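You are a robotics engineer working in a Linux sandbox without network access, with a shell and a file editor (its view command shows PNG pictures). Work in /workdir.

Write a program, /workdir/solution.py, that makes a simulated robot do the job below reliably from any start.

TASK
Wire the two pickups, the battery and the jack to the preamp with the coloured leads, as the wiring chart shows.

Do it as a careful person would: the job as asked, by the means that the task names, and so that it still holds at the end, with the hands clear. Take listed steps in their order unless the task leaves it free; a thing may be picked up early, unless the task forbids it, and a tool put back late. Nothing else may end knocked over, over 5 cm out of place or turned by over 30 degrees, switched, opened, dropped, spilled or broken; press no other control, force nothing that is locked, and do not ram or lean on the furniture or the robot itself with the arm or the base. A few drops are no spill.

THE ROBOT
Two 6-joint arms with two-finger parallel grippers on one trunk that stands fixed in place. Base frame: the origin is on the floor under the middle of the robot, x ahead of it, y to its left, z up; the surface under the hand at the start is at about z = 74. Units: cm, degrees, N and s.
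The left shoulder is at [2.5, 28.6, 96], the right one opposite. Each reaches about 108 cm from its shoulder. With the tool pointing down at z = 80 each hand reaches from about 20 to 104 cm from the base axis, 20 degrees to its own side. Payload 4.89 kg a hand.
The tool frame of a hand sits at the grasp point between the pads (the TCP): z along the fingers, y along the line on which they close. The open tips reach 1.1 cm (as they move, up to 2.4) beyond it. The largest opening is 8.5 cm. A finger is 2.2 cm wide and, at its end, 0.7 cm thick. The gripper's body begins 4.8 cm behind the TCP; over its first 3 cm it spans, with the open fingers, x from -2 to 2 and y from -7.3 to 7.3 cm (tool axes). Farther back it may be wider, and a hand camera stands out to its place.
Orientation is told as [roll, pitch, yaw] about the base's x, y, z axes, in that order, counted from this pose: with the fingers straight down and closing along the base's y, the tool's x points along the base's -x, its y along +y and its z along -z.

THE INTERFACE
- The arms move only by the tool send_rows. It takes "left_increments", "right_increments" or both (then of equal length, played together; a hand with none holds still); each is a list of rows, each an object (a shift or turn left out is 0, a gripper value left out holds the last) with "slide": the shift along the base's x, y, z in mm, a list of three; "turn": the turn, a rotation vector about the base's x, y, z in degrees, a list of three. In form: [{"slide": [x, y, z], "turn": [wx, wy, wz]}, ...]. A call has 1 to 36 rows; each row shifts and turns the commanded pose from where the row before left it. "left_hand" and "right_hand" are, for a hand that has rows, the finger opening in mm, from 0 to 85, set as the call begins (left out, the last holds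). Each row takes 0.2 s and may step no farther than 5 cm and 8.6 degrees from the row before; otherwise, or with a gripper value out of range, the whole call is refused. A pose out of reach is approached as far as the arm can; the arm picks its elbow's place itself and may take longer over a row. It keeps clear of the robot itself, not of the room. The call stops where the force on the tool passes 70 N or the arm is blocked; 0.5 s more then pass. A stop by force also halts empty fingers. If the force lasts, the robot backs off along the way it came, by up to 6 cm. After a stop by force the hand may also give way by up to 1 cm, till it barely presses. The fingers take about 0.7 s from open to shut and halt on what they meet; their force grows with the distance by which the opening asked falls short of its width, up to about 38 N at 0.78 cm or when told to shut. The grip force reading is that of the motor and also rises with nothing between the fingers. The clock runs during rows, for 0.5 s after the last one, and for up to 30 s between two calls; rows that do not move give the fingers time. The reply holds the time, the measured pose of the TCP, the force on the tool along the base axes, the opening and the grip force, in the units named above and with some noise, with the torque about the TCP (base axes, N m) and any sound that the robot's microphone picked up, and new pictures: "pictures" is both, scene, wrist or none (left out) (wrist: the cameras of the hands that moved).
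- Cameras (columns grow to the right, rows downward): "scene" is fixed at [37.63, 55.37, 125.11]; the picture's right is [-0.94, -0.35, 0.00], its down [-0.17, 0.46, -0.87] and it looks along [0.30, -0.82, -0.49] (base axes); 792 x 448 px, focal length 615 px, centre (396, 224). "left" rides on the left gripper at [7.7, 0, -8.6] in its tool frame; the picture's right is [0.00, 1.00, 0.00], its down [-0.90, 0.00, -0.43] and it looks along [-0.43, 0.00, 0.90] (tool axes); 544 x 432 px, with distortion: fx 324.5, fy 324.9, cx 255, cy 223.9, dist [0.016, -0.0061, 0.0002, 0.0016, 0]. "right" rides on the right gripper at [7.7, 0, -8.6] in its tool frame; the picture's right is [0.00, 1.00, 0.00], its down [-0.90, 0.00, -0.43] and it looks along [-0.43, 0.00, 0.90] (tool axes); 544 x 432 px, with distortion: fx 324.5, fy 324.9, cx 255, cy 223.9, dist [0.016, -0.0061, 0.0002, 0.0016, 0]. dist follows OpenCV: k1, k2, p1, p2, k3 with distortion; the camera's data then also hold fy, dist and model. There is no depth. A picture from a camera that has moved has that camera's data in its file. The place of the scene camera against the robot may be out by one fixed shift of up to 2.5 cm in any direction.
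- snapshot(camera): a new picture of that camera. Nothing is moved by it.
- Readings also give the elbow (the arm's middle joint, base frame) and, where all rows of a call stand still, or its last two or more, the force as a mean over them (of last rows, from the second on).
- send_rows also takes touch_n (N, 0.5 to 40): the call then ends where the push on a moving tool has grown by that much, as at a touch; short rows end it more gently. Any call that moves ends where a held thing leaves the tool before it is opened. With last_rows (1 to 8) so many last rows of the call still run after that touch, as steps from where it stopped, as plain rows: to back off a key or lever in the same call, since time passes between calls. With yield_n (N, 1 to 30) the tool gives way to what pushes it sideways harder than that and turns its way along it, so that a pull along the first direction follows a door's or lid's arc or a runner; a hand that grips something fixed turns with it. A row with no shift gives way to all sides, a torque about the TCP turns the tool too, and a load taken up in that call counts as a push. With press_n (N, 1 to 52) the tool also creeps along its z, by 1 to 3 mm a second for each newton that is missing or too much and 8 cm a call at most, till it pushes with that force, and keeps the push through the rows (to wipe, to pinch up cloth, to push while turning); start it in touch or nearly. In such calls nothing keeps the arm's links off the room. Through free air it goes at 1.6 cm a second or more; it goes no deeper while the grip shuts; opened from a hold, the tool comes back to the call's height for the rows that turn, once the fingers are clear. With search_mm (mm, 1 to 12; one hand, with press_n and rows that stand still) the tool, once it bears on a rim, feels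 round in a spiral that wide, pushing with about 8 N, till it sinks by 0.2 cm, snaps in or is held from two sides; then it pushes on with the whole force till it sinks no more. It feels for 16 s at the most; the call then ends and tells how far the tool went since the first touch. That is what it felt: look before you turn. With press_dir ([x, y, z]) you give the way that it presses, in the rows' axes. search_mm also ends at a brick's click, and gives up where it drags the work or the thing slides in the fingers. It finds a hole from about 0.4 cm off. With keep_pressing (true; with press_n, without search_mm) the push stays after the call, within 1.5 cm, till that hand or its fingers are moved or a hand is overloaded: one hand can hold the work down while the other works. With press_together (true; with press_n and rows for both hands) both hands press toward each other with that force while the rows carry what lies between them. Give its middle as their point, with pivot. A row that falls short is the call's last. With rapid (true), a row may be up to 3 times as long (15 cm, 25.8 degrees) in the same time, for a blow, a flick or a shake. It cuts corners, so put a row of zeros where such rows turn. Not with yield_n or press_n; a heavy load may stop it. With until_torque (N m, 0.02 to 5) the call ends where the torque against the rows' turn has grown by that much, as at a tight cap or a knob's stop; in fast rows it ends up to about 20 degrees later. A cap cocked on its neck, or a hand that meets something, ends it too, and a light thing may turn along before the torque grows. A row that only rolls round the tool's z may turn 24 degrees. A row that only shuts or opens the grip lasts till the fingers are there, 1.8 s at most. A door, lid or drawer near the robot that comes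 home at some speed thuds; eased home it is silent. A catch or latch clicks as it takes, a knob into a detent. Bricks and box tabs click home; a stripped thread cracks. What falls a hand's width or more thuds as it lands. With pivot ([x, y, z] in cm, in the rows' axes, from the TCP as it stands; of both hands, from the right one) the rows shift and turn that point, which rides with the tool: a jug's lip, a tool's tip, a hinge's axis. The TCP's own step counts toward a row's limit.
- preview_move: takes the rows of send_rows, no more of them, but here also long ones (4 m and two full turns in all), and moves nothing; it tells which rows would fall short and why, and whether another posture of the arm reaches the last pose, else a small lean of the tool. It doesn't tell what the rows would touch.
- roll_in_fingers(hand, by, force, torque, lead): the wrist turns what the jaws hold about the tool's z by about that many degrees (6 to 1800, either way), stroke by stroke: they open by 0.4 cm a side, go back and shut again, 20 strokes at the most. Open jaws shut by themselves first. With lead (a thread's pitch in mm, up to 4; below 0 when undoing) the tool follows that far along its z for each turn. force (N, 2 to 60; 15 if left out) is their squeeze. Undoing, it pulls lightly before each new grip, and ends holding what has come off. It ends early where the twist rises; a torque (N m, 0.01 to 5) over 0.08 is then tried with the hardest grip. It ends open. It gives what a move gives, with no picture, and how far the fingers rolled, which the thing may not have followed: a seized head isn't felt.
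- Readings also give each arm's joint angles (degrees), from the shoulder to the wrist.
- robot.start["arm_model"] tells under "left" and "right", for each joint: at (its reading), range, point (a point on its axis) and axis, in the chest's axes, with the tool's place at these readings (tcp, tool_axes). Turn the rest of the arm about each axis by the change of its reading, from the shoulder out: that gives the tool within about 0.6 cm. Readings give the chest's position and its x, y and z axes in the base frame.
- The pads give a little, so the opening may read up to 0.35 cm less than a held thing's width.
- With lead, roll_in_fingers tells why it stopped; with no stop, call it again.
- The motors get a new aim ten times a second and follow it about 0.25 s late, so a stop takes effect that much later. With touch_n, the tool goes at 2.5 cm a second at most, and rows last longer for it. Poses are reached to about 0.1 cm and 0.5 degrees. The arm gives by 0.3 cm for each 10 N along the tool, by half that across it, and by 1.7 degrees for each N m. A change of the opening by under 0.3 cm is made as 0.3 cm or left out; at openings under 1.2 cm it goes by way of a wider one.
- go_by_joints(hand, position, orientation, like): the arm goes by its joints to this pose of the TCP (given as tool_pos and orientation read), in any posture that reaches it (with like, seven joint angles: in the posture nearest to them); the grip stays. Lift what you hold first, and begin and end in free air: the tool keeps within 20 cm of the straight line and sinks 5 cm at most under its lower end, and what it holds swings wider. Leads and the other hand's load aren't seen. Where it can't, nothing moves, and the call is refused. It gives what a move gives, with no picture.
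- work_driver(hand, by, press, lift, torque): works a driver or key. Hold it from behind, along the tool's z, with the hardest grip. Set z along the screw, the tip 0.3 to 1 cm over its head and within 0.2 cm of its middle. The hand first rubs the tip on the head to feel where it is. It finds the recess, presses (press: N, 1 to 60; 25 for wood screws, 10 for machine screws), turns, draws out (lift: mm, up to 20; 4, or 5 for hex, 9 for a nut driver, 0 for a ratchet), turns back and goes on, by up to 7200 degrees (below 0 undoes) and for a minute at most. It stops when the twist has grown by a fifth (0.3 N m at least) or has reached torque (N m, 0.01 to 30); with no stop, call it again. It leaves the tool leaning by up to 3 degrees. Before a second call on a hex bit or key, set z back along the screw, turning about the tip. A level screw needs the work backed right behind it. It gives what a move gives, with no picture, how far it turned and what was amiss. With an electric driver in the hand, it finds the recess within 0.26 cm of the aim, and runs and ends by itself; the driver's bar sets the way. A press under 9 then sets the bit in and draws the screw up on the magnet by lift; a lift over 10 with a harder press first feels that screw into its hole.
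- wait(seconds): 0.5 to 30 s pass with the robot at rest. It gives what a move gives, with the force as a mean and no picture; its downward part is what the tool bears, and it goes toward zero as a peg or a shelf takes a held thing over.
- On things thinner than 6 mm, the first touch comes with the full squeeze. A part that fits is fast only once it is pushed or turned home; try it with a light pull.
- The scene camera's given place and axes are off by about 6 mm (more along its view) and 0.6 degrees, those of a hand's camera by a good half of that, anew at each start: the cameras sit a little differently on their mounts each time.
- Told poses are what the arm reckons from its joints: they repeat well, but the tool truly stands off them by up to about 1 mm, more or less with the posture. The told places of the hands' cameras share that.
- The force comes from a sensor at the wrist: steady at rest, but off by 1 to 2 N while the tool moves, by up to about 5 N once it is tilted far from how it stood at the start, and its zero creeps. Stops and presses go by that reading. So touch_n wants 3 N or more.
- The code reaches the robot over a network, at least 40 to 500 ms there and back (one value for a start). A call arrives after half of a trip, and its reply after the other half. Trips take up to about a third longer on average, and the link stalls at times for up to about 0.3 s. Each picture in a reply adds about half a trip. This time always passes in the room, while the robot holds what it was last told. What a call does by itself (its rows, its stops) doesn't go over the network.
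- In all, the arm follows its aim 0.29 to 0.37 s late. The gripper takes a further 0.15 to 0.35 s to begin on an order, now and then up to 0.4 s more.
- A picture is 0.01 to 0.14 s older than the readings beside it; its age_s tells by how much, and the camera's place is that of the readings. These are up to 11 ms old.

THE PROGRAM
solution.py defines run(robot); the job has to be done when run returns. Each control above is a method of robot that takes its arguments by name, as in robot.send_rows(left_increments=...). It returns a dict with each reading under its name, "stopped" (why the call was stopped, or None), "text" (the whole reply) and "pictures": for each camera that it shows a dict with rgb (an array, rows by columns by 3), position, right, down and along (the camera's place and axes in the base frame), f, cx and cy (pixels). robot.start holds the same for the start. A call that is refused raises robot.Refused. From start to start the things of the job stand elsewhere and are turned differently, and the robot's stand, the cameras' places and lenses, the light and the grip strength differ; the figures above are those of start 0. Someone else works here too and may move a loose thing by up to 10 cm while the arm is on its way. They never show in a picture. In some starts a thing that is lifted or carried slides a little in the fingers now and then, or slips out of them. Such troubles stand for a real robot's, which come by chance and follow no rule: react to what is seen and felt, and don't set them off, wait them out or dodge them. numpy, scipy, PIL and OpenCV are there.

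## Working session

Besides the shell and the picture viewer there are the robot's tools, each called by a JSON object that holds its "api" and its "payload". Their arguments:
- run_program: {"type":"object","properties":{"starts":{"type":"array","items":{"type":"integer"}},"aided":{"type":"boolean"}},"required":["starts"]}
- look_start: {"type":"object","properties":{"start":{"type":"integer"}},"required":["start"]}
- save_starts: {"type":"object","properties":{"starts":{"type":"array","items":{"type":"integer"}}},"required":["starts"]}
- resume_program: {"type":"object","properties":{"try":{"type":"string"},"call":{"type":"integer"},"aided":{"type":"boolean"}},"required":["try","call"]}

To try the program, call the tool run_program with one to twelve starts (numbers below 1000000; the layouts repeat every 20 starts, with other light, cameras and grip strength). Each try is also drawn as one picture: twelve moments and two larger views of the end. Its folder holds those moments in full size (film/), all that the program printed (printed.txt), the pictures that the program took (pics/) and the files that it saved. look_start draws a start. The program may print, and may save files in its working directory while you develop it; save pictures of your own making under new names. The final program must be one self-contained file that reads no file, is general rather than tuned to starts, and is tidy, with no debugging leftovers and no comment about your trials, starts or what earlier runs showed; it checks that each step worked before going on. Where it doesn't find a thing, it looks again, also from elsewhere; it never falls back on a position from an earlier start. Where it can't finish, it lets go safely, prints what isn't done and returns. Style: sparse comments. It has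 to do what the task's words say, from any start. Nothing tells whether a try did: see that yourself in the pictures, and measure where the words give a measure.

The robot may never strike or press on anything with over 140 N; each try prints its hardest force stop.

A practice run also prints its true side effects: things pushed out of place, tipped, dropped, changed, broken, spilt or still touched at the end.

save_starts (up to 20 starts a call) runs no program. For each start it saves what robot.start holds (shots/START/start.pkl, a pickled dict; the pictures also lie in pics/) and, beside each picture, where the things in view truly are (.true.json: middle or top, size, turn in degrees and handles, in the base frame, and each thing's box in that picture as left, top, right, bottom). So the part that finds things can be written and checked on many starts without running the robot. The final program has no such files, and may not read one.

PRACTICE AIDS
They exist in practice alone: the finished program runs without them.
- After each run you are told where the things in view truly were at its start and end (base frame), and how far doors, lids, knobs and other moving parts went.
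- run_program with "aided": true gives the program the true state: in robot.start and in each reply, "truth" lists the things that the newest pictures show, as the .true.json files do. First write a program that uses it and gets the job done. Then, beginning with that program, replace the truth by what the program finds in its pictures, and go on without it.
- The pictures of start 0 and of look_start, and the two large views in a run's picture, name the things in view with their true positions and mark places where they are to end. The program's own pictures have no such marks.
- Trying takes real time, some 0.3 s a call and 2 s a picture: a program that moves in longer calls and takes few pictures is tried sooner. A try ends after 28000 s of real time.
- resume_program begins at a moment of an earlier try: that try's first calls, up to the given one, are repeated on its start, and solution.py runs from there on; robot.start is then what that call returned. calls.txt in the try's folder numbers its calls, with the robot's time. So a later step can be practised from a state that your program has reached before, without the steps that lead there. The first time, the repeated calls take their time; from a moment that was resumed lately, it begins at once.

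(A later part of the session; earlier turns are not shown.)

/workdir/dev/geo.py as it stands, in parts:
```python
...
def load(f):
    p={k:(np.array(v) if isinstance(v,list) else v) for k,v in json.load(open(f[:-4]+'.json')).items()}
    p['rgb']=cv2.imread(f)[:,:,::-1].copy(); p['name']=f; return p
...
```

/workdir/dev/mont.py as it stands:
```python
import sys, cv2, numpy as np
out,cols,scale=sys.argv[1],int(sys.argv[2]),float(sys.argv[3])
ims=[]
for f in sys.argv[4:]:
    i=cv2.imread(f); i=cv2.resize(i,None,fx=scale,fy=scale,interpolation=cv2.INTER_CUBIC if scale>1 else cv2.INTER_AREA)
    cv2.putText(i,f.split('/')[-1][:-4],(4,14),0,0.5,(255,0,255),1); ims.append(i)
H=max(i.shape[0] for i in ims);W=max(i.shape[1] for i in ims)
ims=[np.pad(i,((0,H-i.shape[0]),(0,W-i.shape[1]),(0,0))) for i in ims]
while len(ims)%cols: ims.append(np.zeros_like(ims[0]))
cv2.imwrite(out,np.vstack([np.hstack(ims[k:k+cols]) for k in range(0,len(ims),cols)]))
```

```bash
cd /workdir && cat runs/010_start4/printed.txt | cut -c1-220; ls runs/010_start4/ runs/010_start4/film; ls runs/010_start4/pics | wc -l
```

```text
[2 p1 4s] board [81.62,4.75,74.0,0.0] 0.74
[3 p2 6s] calib right 6 [81.63,4.88,73.97,0.19] [-0.0,0.02,-0.02,-0.01,0.1,0.15]
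[4 p3 8s] calib right 4 [81.41,5.03,73.93,0.12] [0.1,-0.11,-0.14,0.06,0.19,0.19]
[5 p4 11s] calib right 5 [81.41,5.05,73.93,0.17] [0.09,-0.09,-0.14,0.12,0.23,0.18]
[6 p5 14s] calib right 2 [81.41,5.04,73.9,0.12] [0.1,-0.09,-0.12,0.16,0.2,0.2]
[7 p6 16s] calib right 2 [81.4,5.04,73.96,0.22] [0.1,-0.06,-0.16,0.12,0.22,0.13]
[11 p8 26s] calib left 5 [81.41,5.04,73.97,0.18] [-0.08,-0.25,-0.21,0.1,-0.06,-0.06]
[12 p9 28s] calib left 5 [81.42,5.03,73.96,-0.01] [-0.02,-0.31,-0.23,-0.06,-0.15,-0.03]
[13 p10 31s] calib left 5 [81.44,5.06,73.95,-0.1] [-0.02,-0.24,-0.22,0.06,-0.11,0.15]
[14 p11 34s] calib left 2 [81.44,5.06,73.97,-0.09] [-0.03,-0.24,-0.23,0.05,-0.09,0.13]
[15 p12 36s] calib left 2 [81.44,5.06,73.98,-0.1] [-0.03,-0.23,-0.24,0.04,-0.08,0.14]
[16 p13 38s] loose blue [[-10.2,3.4,0.5,0.1,0.81],[-10.3,8.2,0.5,1.3,0.81]]
[16 p13 38s] plan preamp BRIDGE left True
[17 p14 40s] plug blue [71.27,8.67,74.48,-1.25] 0.87
[18 p15 42s] plug blue [71.27,8.71,74.48,-1.25] 0.88
[21 p17 47s] gripped True 1.01
[23 p19 56s] carried True 0.94 [-0.87,-0.44,0.06]
[23 p19 56s] socket preamp BRIDGE True [0.0,0.01,0.01]
[25 p20 61s]    * heard: snap
[25 p20 61s] pushed False 1.47 True [-2.0,-0.3,0.1]
[29 p22 68s] loose blue [[-9.5,8.5,0.5,40.1,0.8]]
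[29 p22 68s] plan bridge pickup right True
[31 p23 76s] plug blue [71.99,13.7,74.48,41.25] 0.86
[32 p24 77s] plug blue [71.87,13.73,74.48,38.75] 0.85
[35 p26 82s] gripped True 0.94
[37 p28 96s] carried True 0.94 [0.4,-0.65,0.84]
[37 p28 96s] socket bridge pickup True [-0.0,-0.02,-0.01]
[39 p29 100s]    * heard: snap
[39 p29 100s] pushed False 1.49 True [-0.5,-1.5,2.5]
[43 p31 107s] loose green [[-13.0,-19.6,0.5,-17.4,0.9],[-11.7,-15.0,0.5,-16.2,0.88]]
[43 p31 107s] plan preamp NECK left True
[45 p32 115s] plug green [69.78,-10.0,74.48,-16.25] 0.98
[46 p33 116s] plug green [69.78,-10.0,74.48,-16.25] 0.98
[49 p35 121s] gripped True 1.01
[51 p37 134s] carried True 1.01 [-0.43,-0.75,-0.52]
[51 p37 134s] socket preamp NECK True [0.0,0.01,-0.02]
[53 p38 139s]    * heard: snap
[53 p38 139s] pushed False 1.55 True [-3.1,-2.0,-0.7]
[57 p40 147s] loose green [[-12.6,-19.5,0.5,-66.2,0.88]]
[57 p40 147s] plan neck pickup left True
[58 p41 150s] plug green [68.87,-14.24,74.48,-65.0] 0.97
[59 p42 151s] plug green [68.87,-14.24,74.48,-65.0] 0.99
[62 p44 156s] gripped True 1.01
[64 p46 173s] carried True 1.01 [-0.66,-0.74,0.27]
[64 p46 173s] socket neck pickup True [-0.0,-0.01,-0.01]
[66 p47 178s]    * heard: snap
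[66 p47 178s] pushed False 1.46 True [-0.5,-0.4,0.0]
[70 p49 185s] loose red [[-9.9,-6.1,0.5,-3.7,0.85],[-9.7,-1.3,0.5,-2.4,0.83]]
[70 p49 185s] plan preamp 9 V left True
[71 p50 187s] plug red [71.75,3.87,74.48,-3.75] 0.91
[72 p51 189s] plug red [71.78,3.91,74.48,-1.25] 0.94
[75 p53 194s] gripped True 1.01
[77 p55 202s] carried True 1.01 [-0.54,-0.62,0.06]
[77 p55 202s] socket preamp 9 V True [0.0,0.0,-0.02]
[79 p56 207s]    * heard: snap
[79 p56 207s] pushed False 1.45 True [-3.8,-2.3,1.5]
[83 p58 213s] loose red [[-9.0,-6.8,0.5,-28.7,0.52]]
[83 p58 213s] plan battery left True
[84 p59 216s] plug red [72.48,-1.64,74.48,-28.75] 0.69
[85 p60 217s] plug red [72.45,-1.64,74.48,-28.75] 0.77
[88 p62 221s] gripped False 0.24
[91 p63 226s] loose red [[-3.2,-2.8,0.5,-14.9,0.76]]
[91 p63 226s] plan battery left True
[92 p64 228s] plug red [78.21,2.44,74.48,-15.0] 0.94
[93 p65 230s] plug red [78.21,2.47,74.48,-13.75] 0.96
[96 p67 234s] gripped False 0.00
[99 p68 239s] loose red [[-3.2,-2.8,0.5,-14.9,0.72]]
[99 p68 239s] plan battery left True
[100 p69 242s] plug red [78.21,2.44,74.48,-13.75] 0.93
[101 p70 243s] plug red [78.21,2.44,74.48,-15.0] 0.95
[104 p72 247s] gripped False 0.00
[107 p73 253s] loose red [[-3.2,-2.8,0.5,-14.9,0.7]]
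[107 p73 253s] plan battery left True
[108 p74 255s] plug red [78.21,2.44,74.48,-15.0] 0.96
[109 p75 256s] plug red [78.21,2.47,74.48,-15.0] 0.98
[112 p77 261s] gripped False 0.00
[115 p78 266s] loose red [[-3.2,-2.8,0.5,-13.7,0.71]]
[115 p78 266s] plan battery left True
[116 p79 269s] plug red [78.21,2.44,74.48,-15.0] 0.95
[117 p80 270s] plug red [78.21,2.47,74.48,-13.75] 0.96
[120 p82 274s] gripped False 0.00
[123 p83 279s] loose yellow [[-6.2,17.0,0.5,2.6,0.88],[-6.0,12.2,0.5,10.1,0.62]]
[123 p83 279s] plan preamp OUT left True
[124 p84 282s] plug yellow [75.32,17.37,74.48,-1.25] 0.69
[125 p85 283s] plug yellow [75.32,17.4,74.48,0.0] 0.61
[128 p87 288s] gripped True 1.01
[130 p89 292s] carried False 1.01 [-0.6,-1.4,-0.3]
[130 p89 292s] socket preamp OUT True [-0.0,-0.04,0.0]
[131 p89 294s]    * stopped in row 5 (left hand): the force on the tool passed its limit at 121 N (the readings are from after the stop); the commanded pose is now the me
[132 p89 297s] pushed False -0.91 False [-2.7,16.2,-1.0]
[133 p90 302s]    * stopped in row 10 (left hand): it sank and bears again,or is held from two sides; the commanded pose is now the measured one
[133 p90 302s] searched False 1.74
[134 p90 304s]    * stopped in row 3 (left hand): the force on the tool passed its limit at 101 N (the readings are from after the stop); the commanded pose is now the me
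[135 p91 305s] carried False 0.17 [-2.9,6.7,-1.4]
[139 p93 312s]    * stopped in row 2 (left hand): the force on the tool passed its limit at 104 N (the readings are from after the stop); the commanded pose is now the me
[139 p93 312s] loose yellow [[-6.4,17.1,0.5,27.6,0.98],[-4.0,5.9,0.5,3.8,0.89]]
[139 p93 312s] plan preamp OUT left True
[140 p94 314s] plug yellow [77.7,11.14,74.48,7.5] 0.73
[141 p95 315s] plug yellow [77.59,11.14,74.48,6.25] 0.72
[144 p97 319s] gripped False 2.06
[147 p98 323s]    * stopped in row 2 (left hand): the force on the tool passed its limit at 91 N (the readings are from after the stop); the commanded pose is now the mea
[147 p98 323s] loose yellow [[-6.1,17.3,0.5,28.8,0.95],[-3.7,5.8,0.5,8.8,0.69]]
[147 p98 323s] plan preamp OUT left True
[148 p99 325s] plug yellow [77.4,11.14,74.48,-181.25] 0.61
[149 p100 331s] plug yellow [77.67,11.25,74.48,6.25] 0.89
[152 p102 340s] gripped False 0.00
[155 p103 346s] loose yellow [[-3.7,6.1,0.5,2.6,0.9],[-5.9,17.0,0.5,37.6,0.45]]
[155 p103 346s] plan preamp OUT left True
[156 p104 349s] plug yellow [77.78,11.25,74.48,0.0] 0.98
[157 p105 350s] plug yellow [77.78,11.25,74.48,1.25] 0.99
[160 p107 354s] gripped False 0.66
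[163 p108 360s] loose yellow [[-3.5,6.1,0.5,1.3,0.76]]
[163 p108 360s] plan preamp OUT left True
[164 p109 363s] plug yellow [77.78,11.29,74.48,-1.25] 0.92
[165 p110 364s] plug yellow [77.78,11.29,74.48,-1.25] 0.87
[168 p112 368s] gripped False 0.88
[170 p114 371s] carried False 0.59 [-1.8,-3.4,0.4]
[170 p114 371s] socket preamp OUT False [0.0,0.0,0.0]
[171 p115 374s] loose yellow [[-6.0,17.0,0.5,32.6,0.9],[-4.2,5.0,0.5,-1.2,0.63]]
[171 p115 374s] plan preamp OUT left True
[172 p116 376s] plug yellow [77.14,10.16,74.48,-1.25] 0.69
[173 p117 378s] plug yellow [77.18,10.16,74.48,-1.25] 0.69
[176 p119 382s] gripped True 1.01
[178 p121 385s] carried False 1.01 [0.3,-2.0,-2.0]
[178 p121 385s] socket preamp OUT False [0.0,0.0,0.0]
[179 p121 387s]    * stopped in row 3 (left hand): the force on the tool passed its limit at 82 N (the readings are from after the stop); the commanded pose is now the mea
[180 p121 389s] pushed False -1.67 False [-4.0,8.5,-0.8]
[181 p122 406s] searched False -1.69
[182 p122 409s]    * stopped in row 2 (left hand): the force on the tool passed its limit at 89 N (the readings are from after the stop); the commanded pose is now the mea
[183 p123 410s] carried False 1.01 [0.2,6.9,-3.0]
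seated 5
runs/010_start4/:
calls.txt
film
film.png
log.pkl
pics
printed.txt
solution.py

runs/010_start4/film:
00_0s.png
01_17s.png
02_45s.png
03_68s.png
04_95s.png
05_121s.png
06_151s.png
07_207s.png
08_245s.png
09_288s.png
10_357s.png
11_420s.png
256
```

View /workdir/runs/010_start4/film.png

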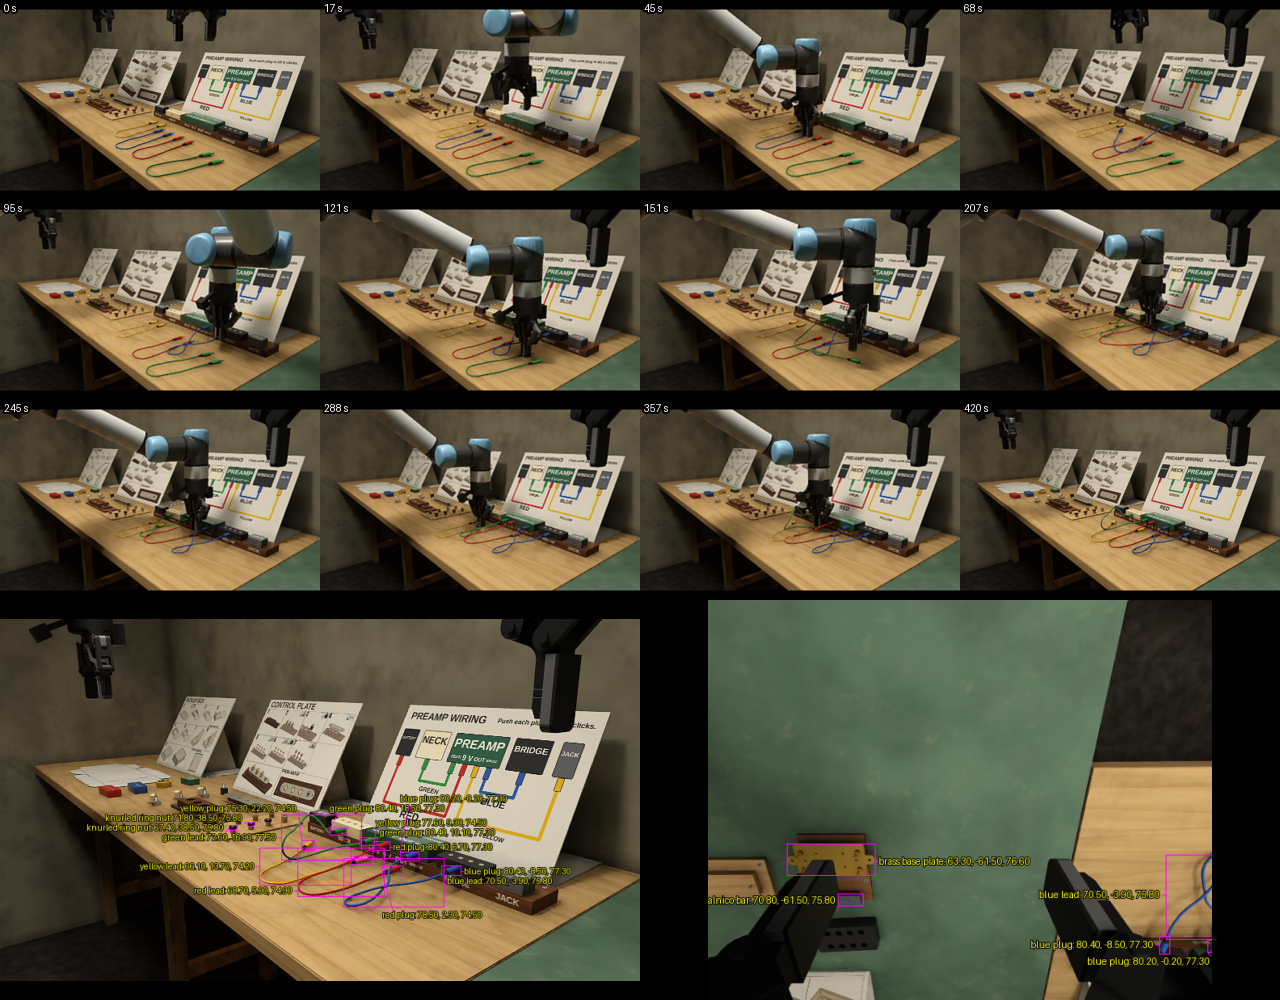

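View /workdir/start0/pics/000_scene.png

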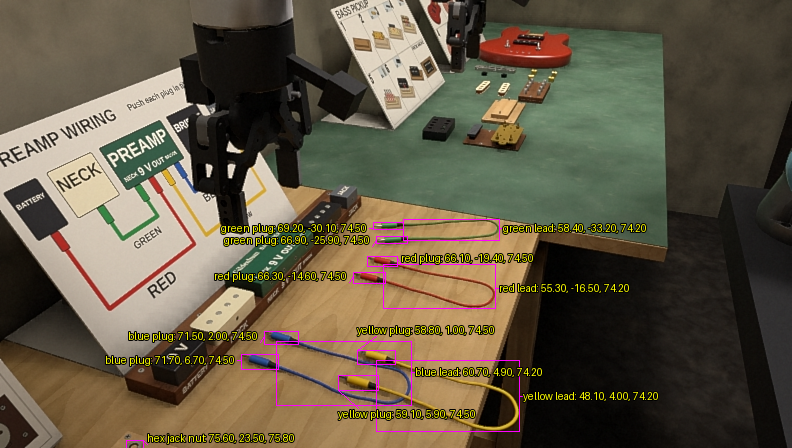

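```bash
cd /workdir && ls runs/010_start4/pics/*.png | tr '\n' ' ' | sed 's#runs/010_start4/pics/##g'; echo; sed -n 120,140p runs/010_start4/calls.txt | cut -c1-250
```

```text
000_left.png 000_right.png 000_scene.png 002_right.png 003_right.png 005_right.png 006_right.png 008_right.png 009_right.png 013_left.png 015_left.png 016_left.png 017_left.png 019_left.png 020_left.png 021_left.png 023_left.png 024_left.png 026_left.png 028_left.png 029_left.png 030_left.png 033_left.png 037_left.png 038_left.png 041_right.png 043_right.png 045_right.png 046_right.png 048_right.png 049_right.png 052_right.png 056_right.png 057_right.png 060_left.png 062_left.png 064_left.png 065_left.png 067_left.png 068_left.png 071_left.png 075_left.png 076_left.png 077_left.png 078_left.png 081_left.png 082_left.png 083_left.png 084_left.png 087_left.png 090_left.png 091_left.png 093_left.png 094_left.png 096_left.png 097_left.png 098_left.png 100_left.png 102_left.png 106_left.png 107_left.png 108_left.png 109_left.png 112_left.png 113_left.png 116_left.png 117_left.png 118_left.png 121_left.png 122_left.png 125_left.png 126_left.png 127_left.png 130_left.png 131_left.png 134_left.png 135_left.png 136_left.png 139_left.png 140_left.png 143_left.png 144_left.png 145_left.png 147_left.png 149_left.png 152_left.png 153_left.png 154_left.png 156_left.png 157_left.png 159_left.png 160_left.png 163_left.png 166_left.png 169_left.png 170_left.png 171_left.png 172_left.png 174_left.png 175_left.png 179_left.png 180_left.png 181_left.png 183_left.png 185_left.png 188_left.png 189_left.png 190_left.png 192_left.png 193_left.png 197_left.png 198_left.png 199_left.png 201_left.png 202_left.png 203_left.png 204_left.png 205_left.png 206_left.png 208_left.png 210_left.png 211_left.png 212_left.png 213_left.png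 216_left.png 219_left.png 222_left.png 223_left.png 
120 274.4 s send_rows
121 275.9 s send_rows
122 276.9 s send_rows
123 279.1 s send_rows
124 281.7 s send_rows
125 283.2 s send_rows
126 284.5 s send_rows
127 286.1 s send_rows
128 288.2 s send_rows
129 289.9 s send_rows
130 291.9 s send_rows
131 294.3 s send_rows
132 296.9 s send_rows
133 301.7 s send_rows
134 303.9 s send_rows
135 305.4 s send_rows
136 306.5 s send_rows
137 308.9 s send_rows
138 310.9 s send_rows
139 311.8 s send_rows
140 313.8 s send_rows
```

```bash
cd /workdir && P=runs/010_start4/pics; python3 dev/mont.py tmp/m.png 3 1 $P/019_left.png $P/038_left.png $P/057_right.png $P/076_left.png $P/091_left.png $P/107_left.png $P/154_left.png $P/160_left.png $P/163_left.png
```

```text
(no output)
```

View /workdir/tmp/m.png

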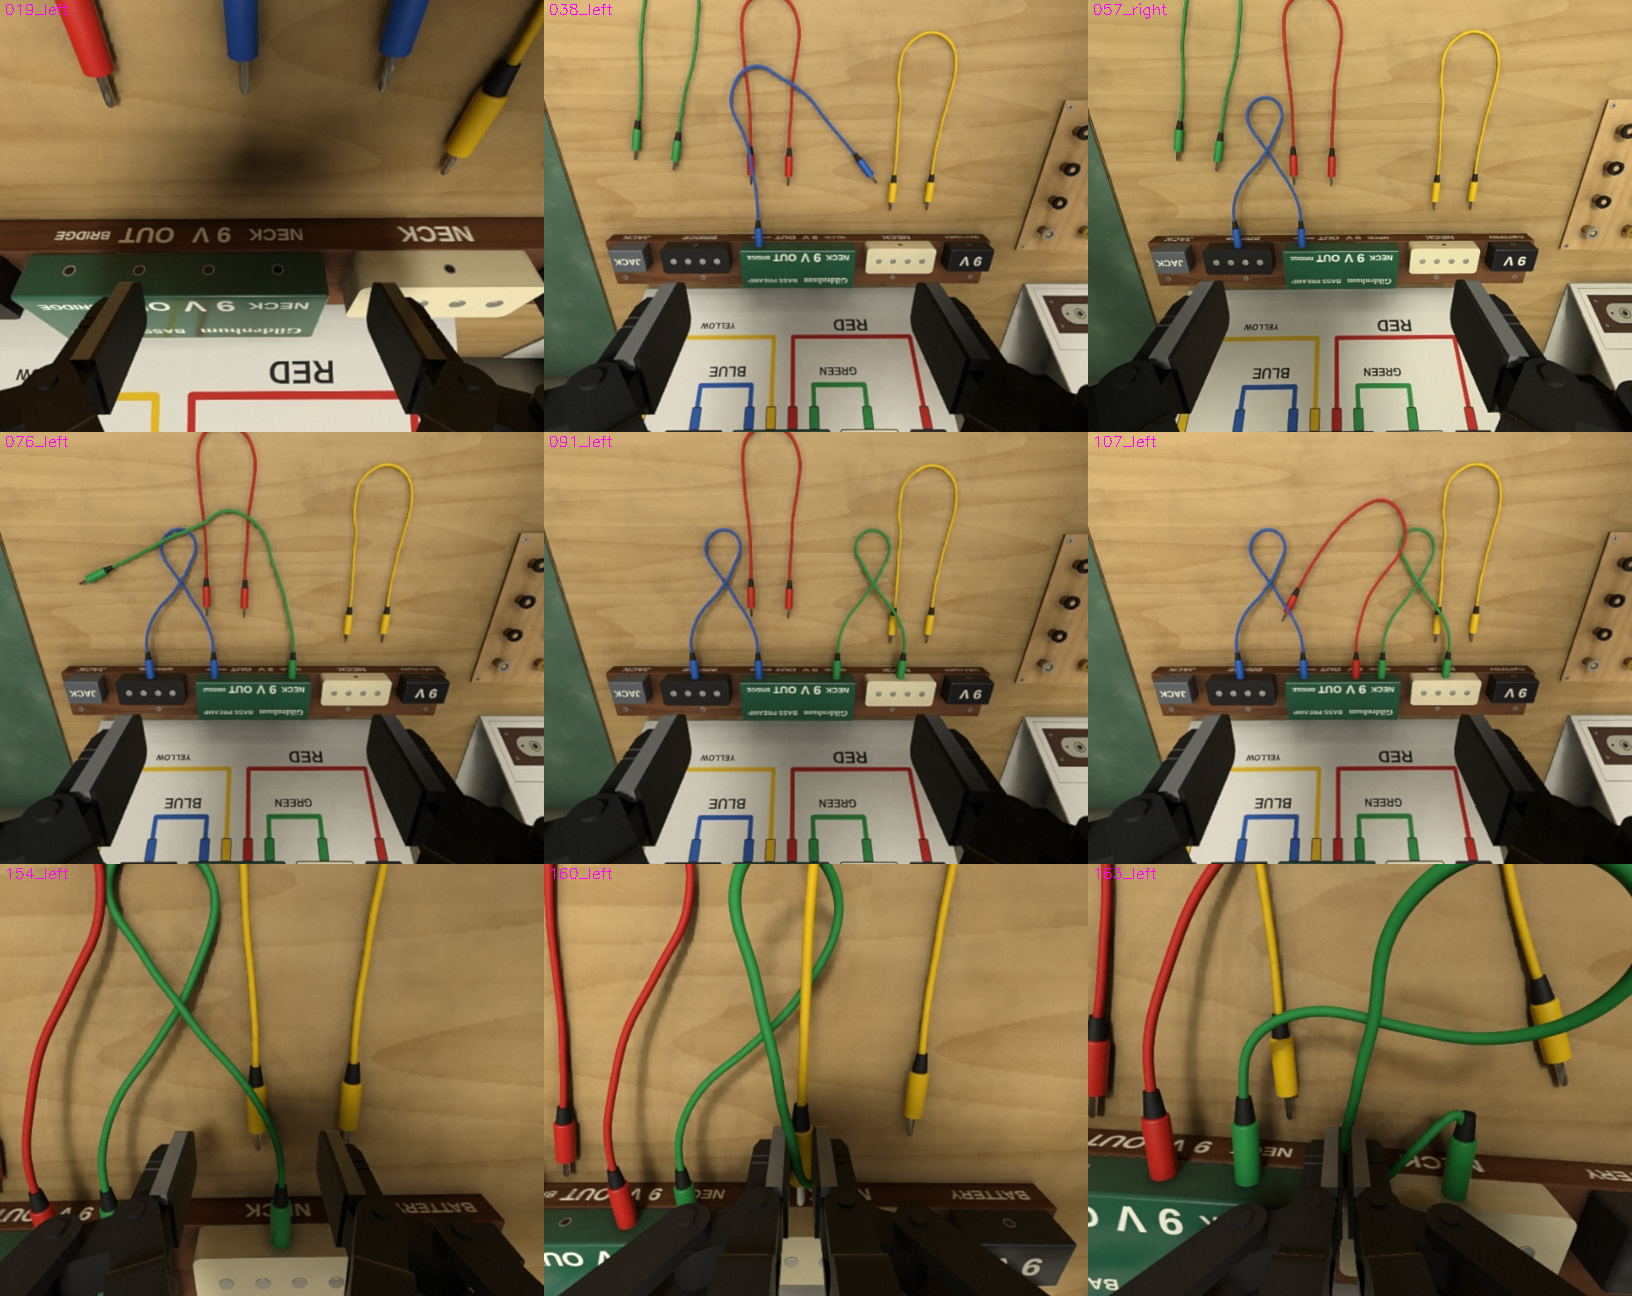

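```bash
cd /workdir
python3 - <<'E'
import pickle, numpy as np
L=pickle.load(open('runs/010_start3/log.pkl','rb'))
for i,(n,k,r) in enumerate(L):
    if r.get('truth') and i>20:
        print(i, [t for t in r['truth'] if 'plug' in t['name'] or 'lead' in t['name']][:4]); print(r['text']); print(r.keys()); break
E
for s in 3 9 10; do echo == $s; grep -v calib runs/010_start$s/printed.txt | grep -E "\*|pushed|searched|gripped|carried|plan" | cut -c1-150 | head -60; done
```

```text
21 [{'name': 'green lead', 'centre': [58.9, -13.8, 74.2], 'corners': [[52.2, -12.3, 74.2], [52.3, -16.4, 74.2], [67.7, -15.5, 74.5], [67.4, -10.7, 74.5]], 'top_z': 74.5}, {'name': 'green plug', 'centre': [69.6, -10.6, 74.5], 'size': [1.0, 1.0, 5.0], 'yaw': -86.0, 'tilt': 90, 'foot_top_z': [74.0, 75.0]}, {'name': 'green plug', 'centre': [70.0, -15.4, 74.5], 'size': [1.0, 1.0, 5.0], 'yaw': -86.0, 'tilt': 90, 'foot_top_z': [74.0, 75.0]}, {'name': 'red lead', 'centre': [63.5, 2.7, 74.2], 'corners': [[56.7, 3.1, 74.2], [70.5, -2.9, 74.5], [72.4, 1.5, 74.5], [58.6, 7.2, 74.2]], 'top_z': 74.5}]
clock: 60.0
left_tool_pos: [67.74, 6.3, 79.55]
left_orientation: [-0.1, 0.1, -14.8]
left_ft_force: [-0.3, 0.4, -1.2]
left_mean force: [-0.53, 0.32, -1.17]
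left_wrist_torque: [-0.07, -0.05, 0.0]
left_gripper_width: 1.01
left_grip_force: 36.3
left_joint angles: [19.2, 42.5, 0.0, 84.4, 126.9, 89.9, 4.4]
left_elbow: [32.91, 31.91, 127.31]
right_tool_pos: [45.01, -45.02, 103.97]
right_orientation: [0.0, 0.0, 0.0]
right_ft_force: [-0.1, 0.3, -0.1]
right_mean force: [-0.01, 0.28, -0.1]
right_wrist_torque: [-0.05, 0.0, -0.01]
right_gripper_width: 8.51
right_grip_force: 0.0
right_joint angles: [-24.5, -15.6, 0.0, 118.5, 102.9, 90.0, -24.4]
right_elbow: [-4.09, -36.61, 136.88]
left joints allow a turn about the tool's z of: [180.0, -170.0]
chest position: [0.01, 0.0, 95.98]
chest axes: [[1.0, 0.0, 0.0], [0.0, 1.0, 0.0], [0.0, 0.0, 1.0]]
dict_keys(['stopped', 'text', 'clock', 'left_tool_pos', 'left_orientation', 'left_ft_force', 'left_mean force', 'left_wrist_torque', 'left_gripper_width', 'left_grip_force', 'left_joint angles', 'left_elbow', 'right_tool_pos', 'right_orientation', 'right_ft_force', 'right_mean force', 'right_wrist_torque', 'right_gripper_width', 'right_grip_force', 'right_joint angles', 'right_elbow', "left joints allow a turn about the tool's z of", 'chest position', 'chest axes', 'truth', 'pictures'])
== 3
[16 p13 46s] plan preamp BRIDGE left True
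[21 p17 58s] gripped True 1.01
[23 p19 69s] carried True 1.01 [-0.31,0.23,-0.36]
[25 p20 74s]    * heard: snap
[25 p20 74s] pushed False 1.52 True [-1.9,0.8,1.5]
[29 p22 84s] plan bridge pickup right True
[35 p26 100s] gripped True 1.01
[37 p28 114s] carried True 1.01 [0.16,0.17,0.62]
[39 p29 120s]    * heard: snap
[39 p29 120s] pushed False 1.43 True [-2.2,-0.4,1.5]
[43 p31 128s] plan preamp NECK left True
[49 p35 145s] gripped True 1.01
[51 p37 159s] carried True 1.01 [0.01,0.38,-0.8]
[53 p38 165s]    * heard: snap
[53 p38 165s] pushed False 1.49 True [-2.1,0.3,-0.3]
[57 p40 174s] plan neck pickup left True
[62 p44 185s] gripped True 1.01
[64 p46 203s] carried True 0.95 [0.19,0.35,-0.37]
[66 p47 209s]    * heard: snap
[66 p47 209s] pushed False 1.48 True [-2.4,1.0,-0.2]
[70 p49 218s] plan preamp 9 V left True
[75 p53 233s] gripped False 1.01
[77 p55 243s] carried True 0.00 [0.03,0.74,-0.64]
[78 p56 246s] plan preamp 9 V left True
[83 p60 257s] gripped True 1.01
[85 p62 265s] carried True 1.01 [-0.35,0.32,-0.36]
[87 p63 271s]    * heard: snap
[87 p63 271s] pushed False 1.44 True [-2.2,0.7,-0.7]
[91 p65 279s] plan battery left True
[96 p69 291s] gripped True 1.01
[98 p71 300s] carried False 0.95 [0.6,-4.3,-2.8]
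[99 p71 303s]    * stopped in row 4 (left hand): the force on the tool passed its limit at 94 N (the readings are from after the stop); the commanded 
[100 p71 306s] pushed False -2.70 False [0.9,-29.8,-6.1]
[101 p72 316s]    * stopped in row 10 (left hand): it sank and bears again,or is held from two sides; the commanded pose is now the measured one
[101 p72 316s] searched False 1.94
[102 p72 319s]    * stopped in row 4 (left hand): the force on the tool passed its limit at 100 N (the readings are from after the stop); the commande
[103 p73 320s] carried False 0.25 [-3.9,-10.1,4.3]
[111 p78 341s] plan preamp OUT right True
[116 p82 357s] gripped True 1.09
[118 p84 369s] carried True 1.09 [-0.02,-0.43,0.36]
[120 p85 373s]    * stopped in row 9 (right hand): the held thing left the tool; the commanded pose is now the measured one
[120 p85 373s] pushed False 1.05 False [0.2,0.9,9.9]
[121 p86 379s]    * stopped in row 10 (right hand): it sank and bears again,or is held from two sides; the commanded pose is now the measured one
[121 p86 379s] searched False 1.89
[123 p87 386s] carried True 0.20 [0.65,-0.52,0.54]
[127 p89 396s] plan preamp OUT right True
[132 p93 407s] gripped False 1.01
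[134 p95 415s] carried True 1.01 [0.27,-0.16,-0.01]
[136 p96 421s] pushed False 1.62 False [0.0,0.2,2.1]
[137 p97 438s]    * stopped in row 10 (right hand): it sank and bears again,or is held from two sides; the commanded pose is now the measured one
[137 p97 438s] searched False 1.85
[139 p98 445s] carried True 1.01 [0.84,-0.1,0.19]
[143 p100 455s] plan preamp OUT right True
[148 p104 471s] gripped True 0.95
[150 p106 480s] carried True 0.95 [0.07,-0.74,0.12]
[152 p107 484s] pushed False 0.26 False [-1.6,-0.4,-0.5]
[153 p108 502s] searched False 0.28
[155 p109 509s] carried True 0.95 [-0.2,-0.27,0.15]
[159 p111 519s] plan preamp OUT right True
[164 p115 530s] gripped True 0.95
== 9
[16 p13 39s] plan preamp BRIDGE left True
[21 p17 48s] gripped True 1.01
[23 p19 58s] carried True 1.01 [-0.07,-0.31,-0.12]
[25 p20 63s]    * heard: snap
[25 p20 63s] pushed False 1.81 True [-1.5,-0.2,0.3]
[29 p22 70s] plan bridge pickup left True
[34 p26 79s] gripped True 1.01
[36 p28 93s] carried True 1.01 [0.25,0.13,0.14]
[38 p29 98s]    * heard: snap
[38 p29 98s] pushed False 1.79 True [-1.1,-0.2,0.3]
[42 p31 105s] plan preamp NECK left True
[47 p35 114s] gripped True 1.01
[49 p37 129s] carried True 1.01 [0.42,-0.01,-0.28]
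[51 p38 135s]    * heard: snap
[51 p38 135s] pushed False 1.85 True [-0.7,-0.2,-0.2]
[55 p40 142s] plan neck pickup left True
[60 p44 152s] gripped True 1.01
[62 p46 170s] carried True 1.01 [0.16,-0.23,-0.16]
[64 p47 176s]    * heard: snap
[64 p47 176s] pushed False 1.94 True [-25.18,1.86,1.82]
[68 p49 183s] plan preamp 9 V left True
[73 p53 192s] gripped True 1.01
[75 p55 200s] carried True 1.01 [0.23,-0.55,0.02]
[77 p56 206s]    * heard: snap
[77 p56 206s] pushed False 1.84 True [-27.01,4.21,2.69]
[81 p58 213s] plan battery left True
[86 p62 221s] gripped False 0.00
[89 p63 227s] plan battery left True
[94 p67 236s] gripped True 1.01
[96 p69 239s] carried False 0.97 [-1.1,-1.4,-2.0]
[97 p69 242s]    * stopped in row 4 (left hand): the force on the tool passed its limit at 86 N (the readings are from after the stop); the commanded 
[98 p69 244s] pushed False -2.16 False [3.6,-28.9,-5.8]
[99 p70 250s]    * stopped in row 10 (left hand): it sank and bears again,or is held from two sides; the commanded pose is now the measured one
[99 p70 250s] searched False 0.46
[100 p70 252s]    * stopped in row 4 (left hand): the force on the tool passed its limit at 114 N (the readings are from after the stop); the commande
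[101 p71 254s] carried False 0.21 [-0.5,-14.0,-2.5]
[105 p73 262s] plan battery left True
[110 p77 271s] gripped True 1.01
[112 p79 280s] carried False 1.01 [0.7,-3.8,-0.7]
[113 p79 282s]    * heard: thud stopped in row 4 (left hand): the held thing left the tool; the commanded pose is now the measured one
[114 p80 288s] pushed False 1.96 False [-22.35,-8.26,6.07]
[115 p81 306s] searched False 1.94
[117 p82 312s] carried True 0.00 [0.54,-0.01,0.23]
[121 p84 321s] plan battery left True
[126 p88 330s] gripped True 0.97
[128 p90 341s] carried True 0.97 [0.58,-0.03,0.14]
[130 p91 346s] pushed False 1.20 False [-2.3,0.3,0.1]
[131 p92 352s]    * stopped in row 10 (left hand): it sank and bears again,or is held from two sides; the commanded pose is now the measured one
[131 p92 352s] searched False 1.83
[133 p93 359s] carried True 0.97 [0.39,-0.47,0.21]
[137 p95 368s]    * heard: thud
[137 p95 368s] plan battery left True
[142 p99 377s] gripped False 0.00
[145 p100 383s] plan preamp OUT left True
[150 p104 392s] gripped True 1.01
[152 p106 404s] carried True 1.01 [0.15,0.38,0.2]
[154 p107 410s]    * heard: snap
[154 p107 410s] pushed False 1.82 True [-1.4,1.5,0.4]
[158 p109 417s] plan jack left True
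[163 p113 427s] gripped True 0.97
== 10
[16 p13 45s] plan preamp BRIDGE right True
[22 p17 61s] gripped True 0.99
[24 p19 72s] carried True 0.99 [0.26,-0.37,0.02]
[26 p20 77s]    * heard: snap
[26 p20 77s] pushed False 1.49 True [-1.8,-0.8,2.3]
[30 p22 86s] plan bridge pickup right True
[35 p26 97s] gripped True 0.99
[37 p28 111s] carried True 0.99 [0.48,-0.77,0.1]
[39 p29 117s]    * heard: snap
[39 p29 117s] pushed False 1.54 True [-0.9,-0.7,0.4]
[43 p31 126s] plan preamp NECK right False
[48 p35 137s] gripped True 0.99
[50 p37 149s] carried True 0.99 [0.26,-0.78,-0.21]
[54 p39 159s] plan preamp NECK left True
[60 p43 175s] gripped True 0.99
[62 p45 185s] carried True 0.99 [-0.17,-1.45,0.08]
[64 p46 190s]    * heard: snap
[64 p46 190s] pushed False 1.46 True [-1.4,-0.7,-0.8]
[68 p48 199s] plan neck pickup right False
[74 p52 215s] gripped True 0.99
[76 p54 229s] carried True 0.99 [0.17,-0.78,0.22]
[80 p56 239s] plan neck pickup left True
[86 p60 255s] gripped True 0.99
[88 p62 267s] carried True 0.97 [-0.34,-1.13,0.17]
[90 p63 272s]    * heard: snap
[90 p63 272s] pushed False 1.49 True [-0.9,-0.7,-0.4]
[94 p65 281s] plan preamp 9 V left True
[99 p69 292s] gripped True 0.99
[101 p71 302s] carried True 0.99 [-0.07,-1.01,-0.34]
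[103 p72 307s]    * heard: snap
[103 p72 307s] pushed False 1.54 True [-1.6,-0.6,0.2]
[107 p74 316s] plan battery left True
[112 p78 326s] gripped True 0.99
[114 p80 336s] carried False 0.99 [-0.2,-4.4,-1.5]
[115 p80 339s]    * stopped in row 4 (left hand): the force on the tool passed its limit at 92 N (the readings are from after the stop); the commanded
[116 p80 342s] pushed False -2.61 False [0.8,-28.3,-3.6]
[117 p81 357s]    * left hand out of reach,approached as far as the arm can: row 10 (row 10: joint 3 at its end (1 is at the shoulder); short by 0.0 c
[117 p81 357s] searched False 4.70
[118 p81 360s]    * stopped in row 4 (left hand): the force on the tool passed its limit at 82 N (the readings are from after the stop); the commanded
[119 p82 362s] carried False 0.41 [-2.8,-18.8,-2.9]
[123 p84 371s]    * stopped in row 5 (left hand): the force on the tool passed its limit at 79 N (the readings are from after the stop); the commanded
[123 p84 371s] plan battery left True
[128 p88 383s] gripped True 0.99
[130 p90 394s] carried True 0.97 [-0.21,-1.2,0.25]
[132 p91 400s] pushed False 1.29 False [-3.6,-1.7,-0.3]
[133 p92 407s]    * stopped in row 10 (left hand): it sank and bears again,or is held from two sides; the commanded pose is now the measured one
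[133 p92 407s] searched False 1.89
[135 p93 414s] carried True 0.97 [0.08,-0.71,0.32]
[139 p95 424s]    * heard: thud
[139 p95 424s] plan battery left True
[144 p99 435s] gripped True 0.97
[146 p101 445s] carried True 0.97 [-0.6,-0.96,0.03]
[148 p102 449s] pushed False 0.11 False [-2.5,-1.2,0.1]
[149 p103 458s]    * heard: snap stopped in row 10 (left hand): it sank and bears again,or is held from two sides; the commanded pose is now the measu
[149 p103 458s] searched True 1.77
[153 p105 467s] plan preamp OUT left True
[158 p109 477s] gripped False 0.00
[161 p110 483s] plan preamp OUT left True
[166 p114 494s] gripped False 0.00
[169 p115 501s] plan preamp OUT left True
```

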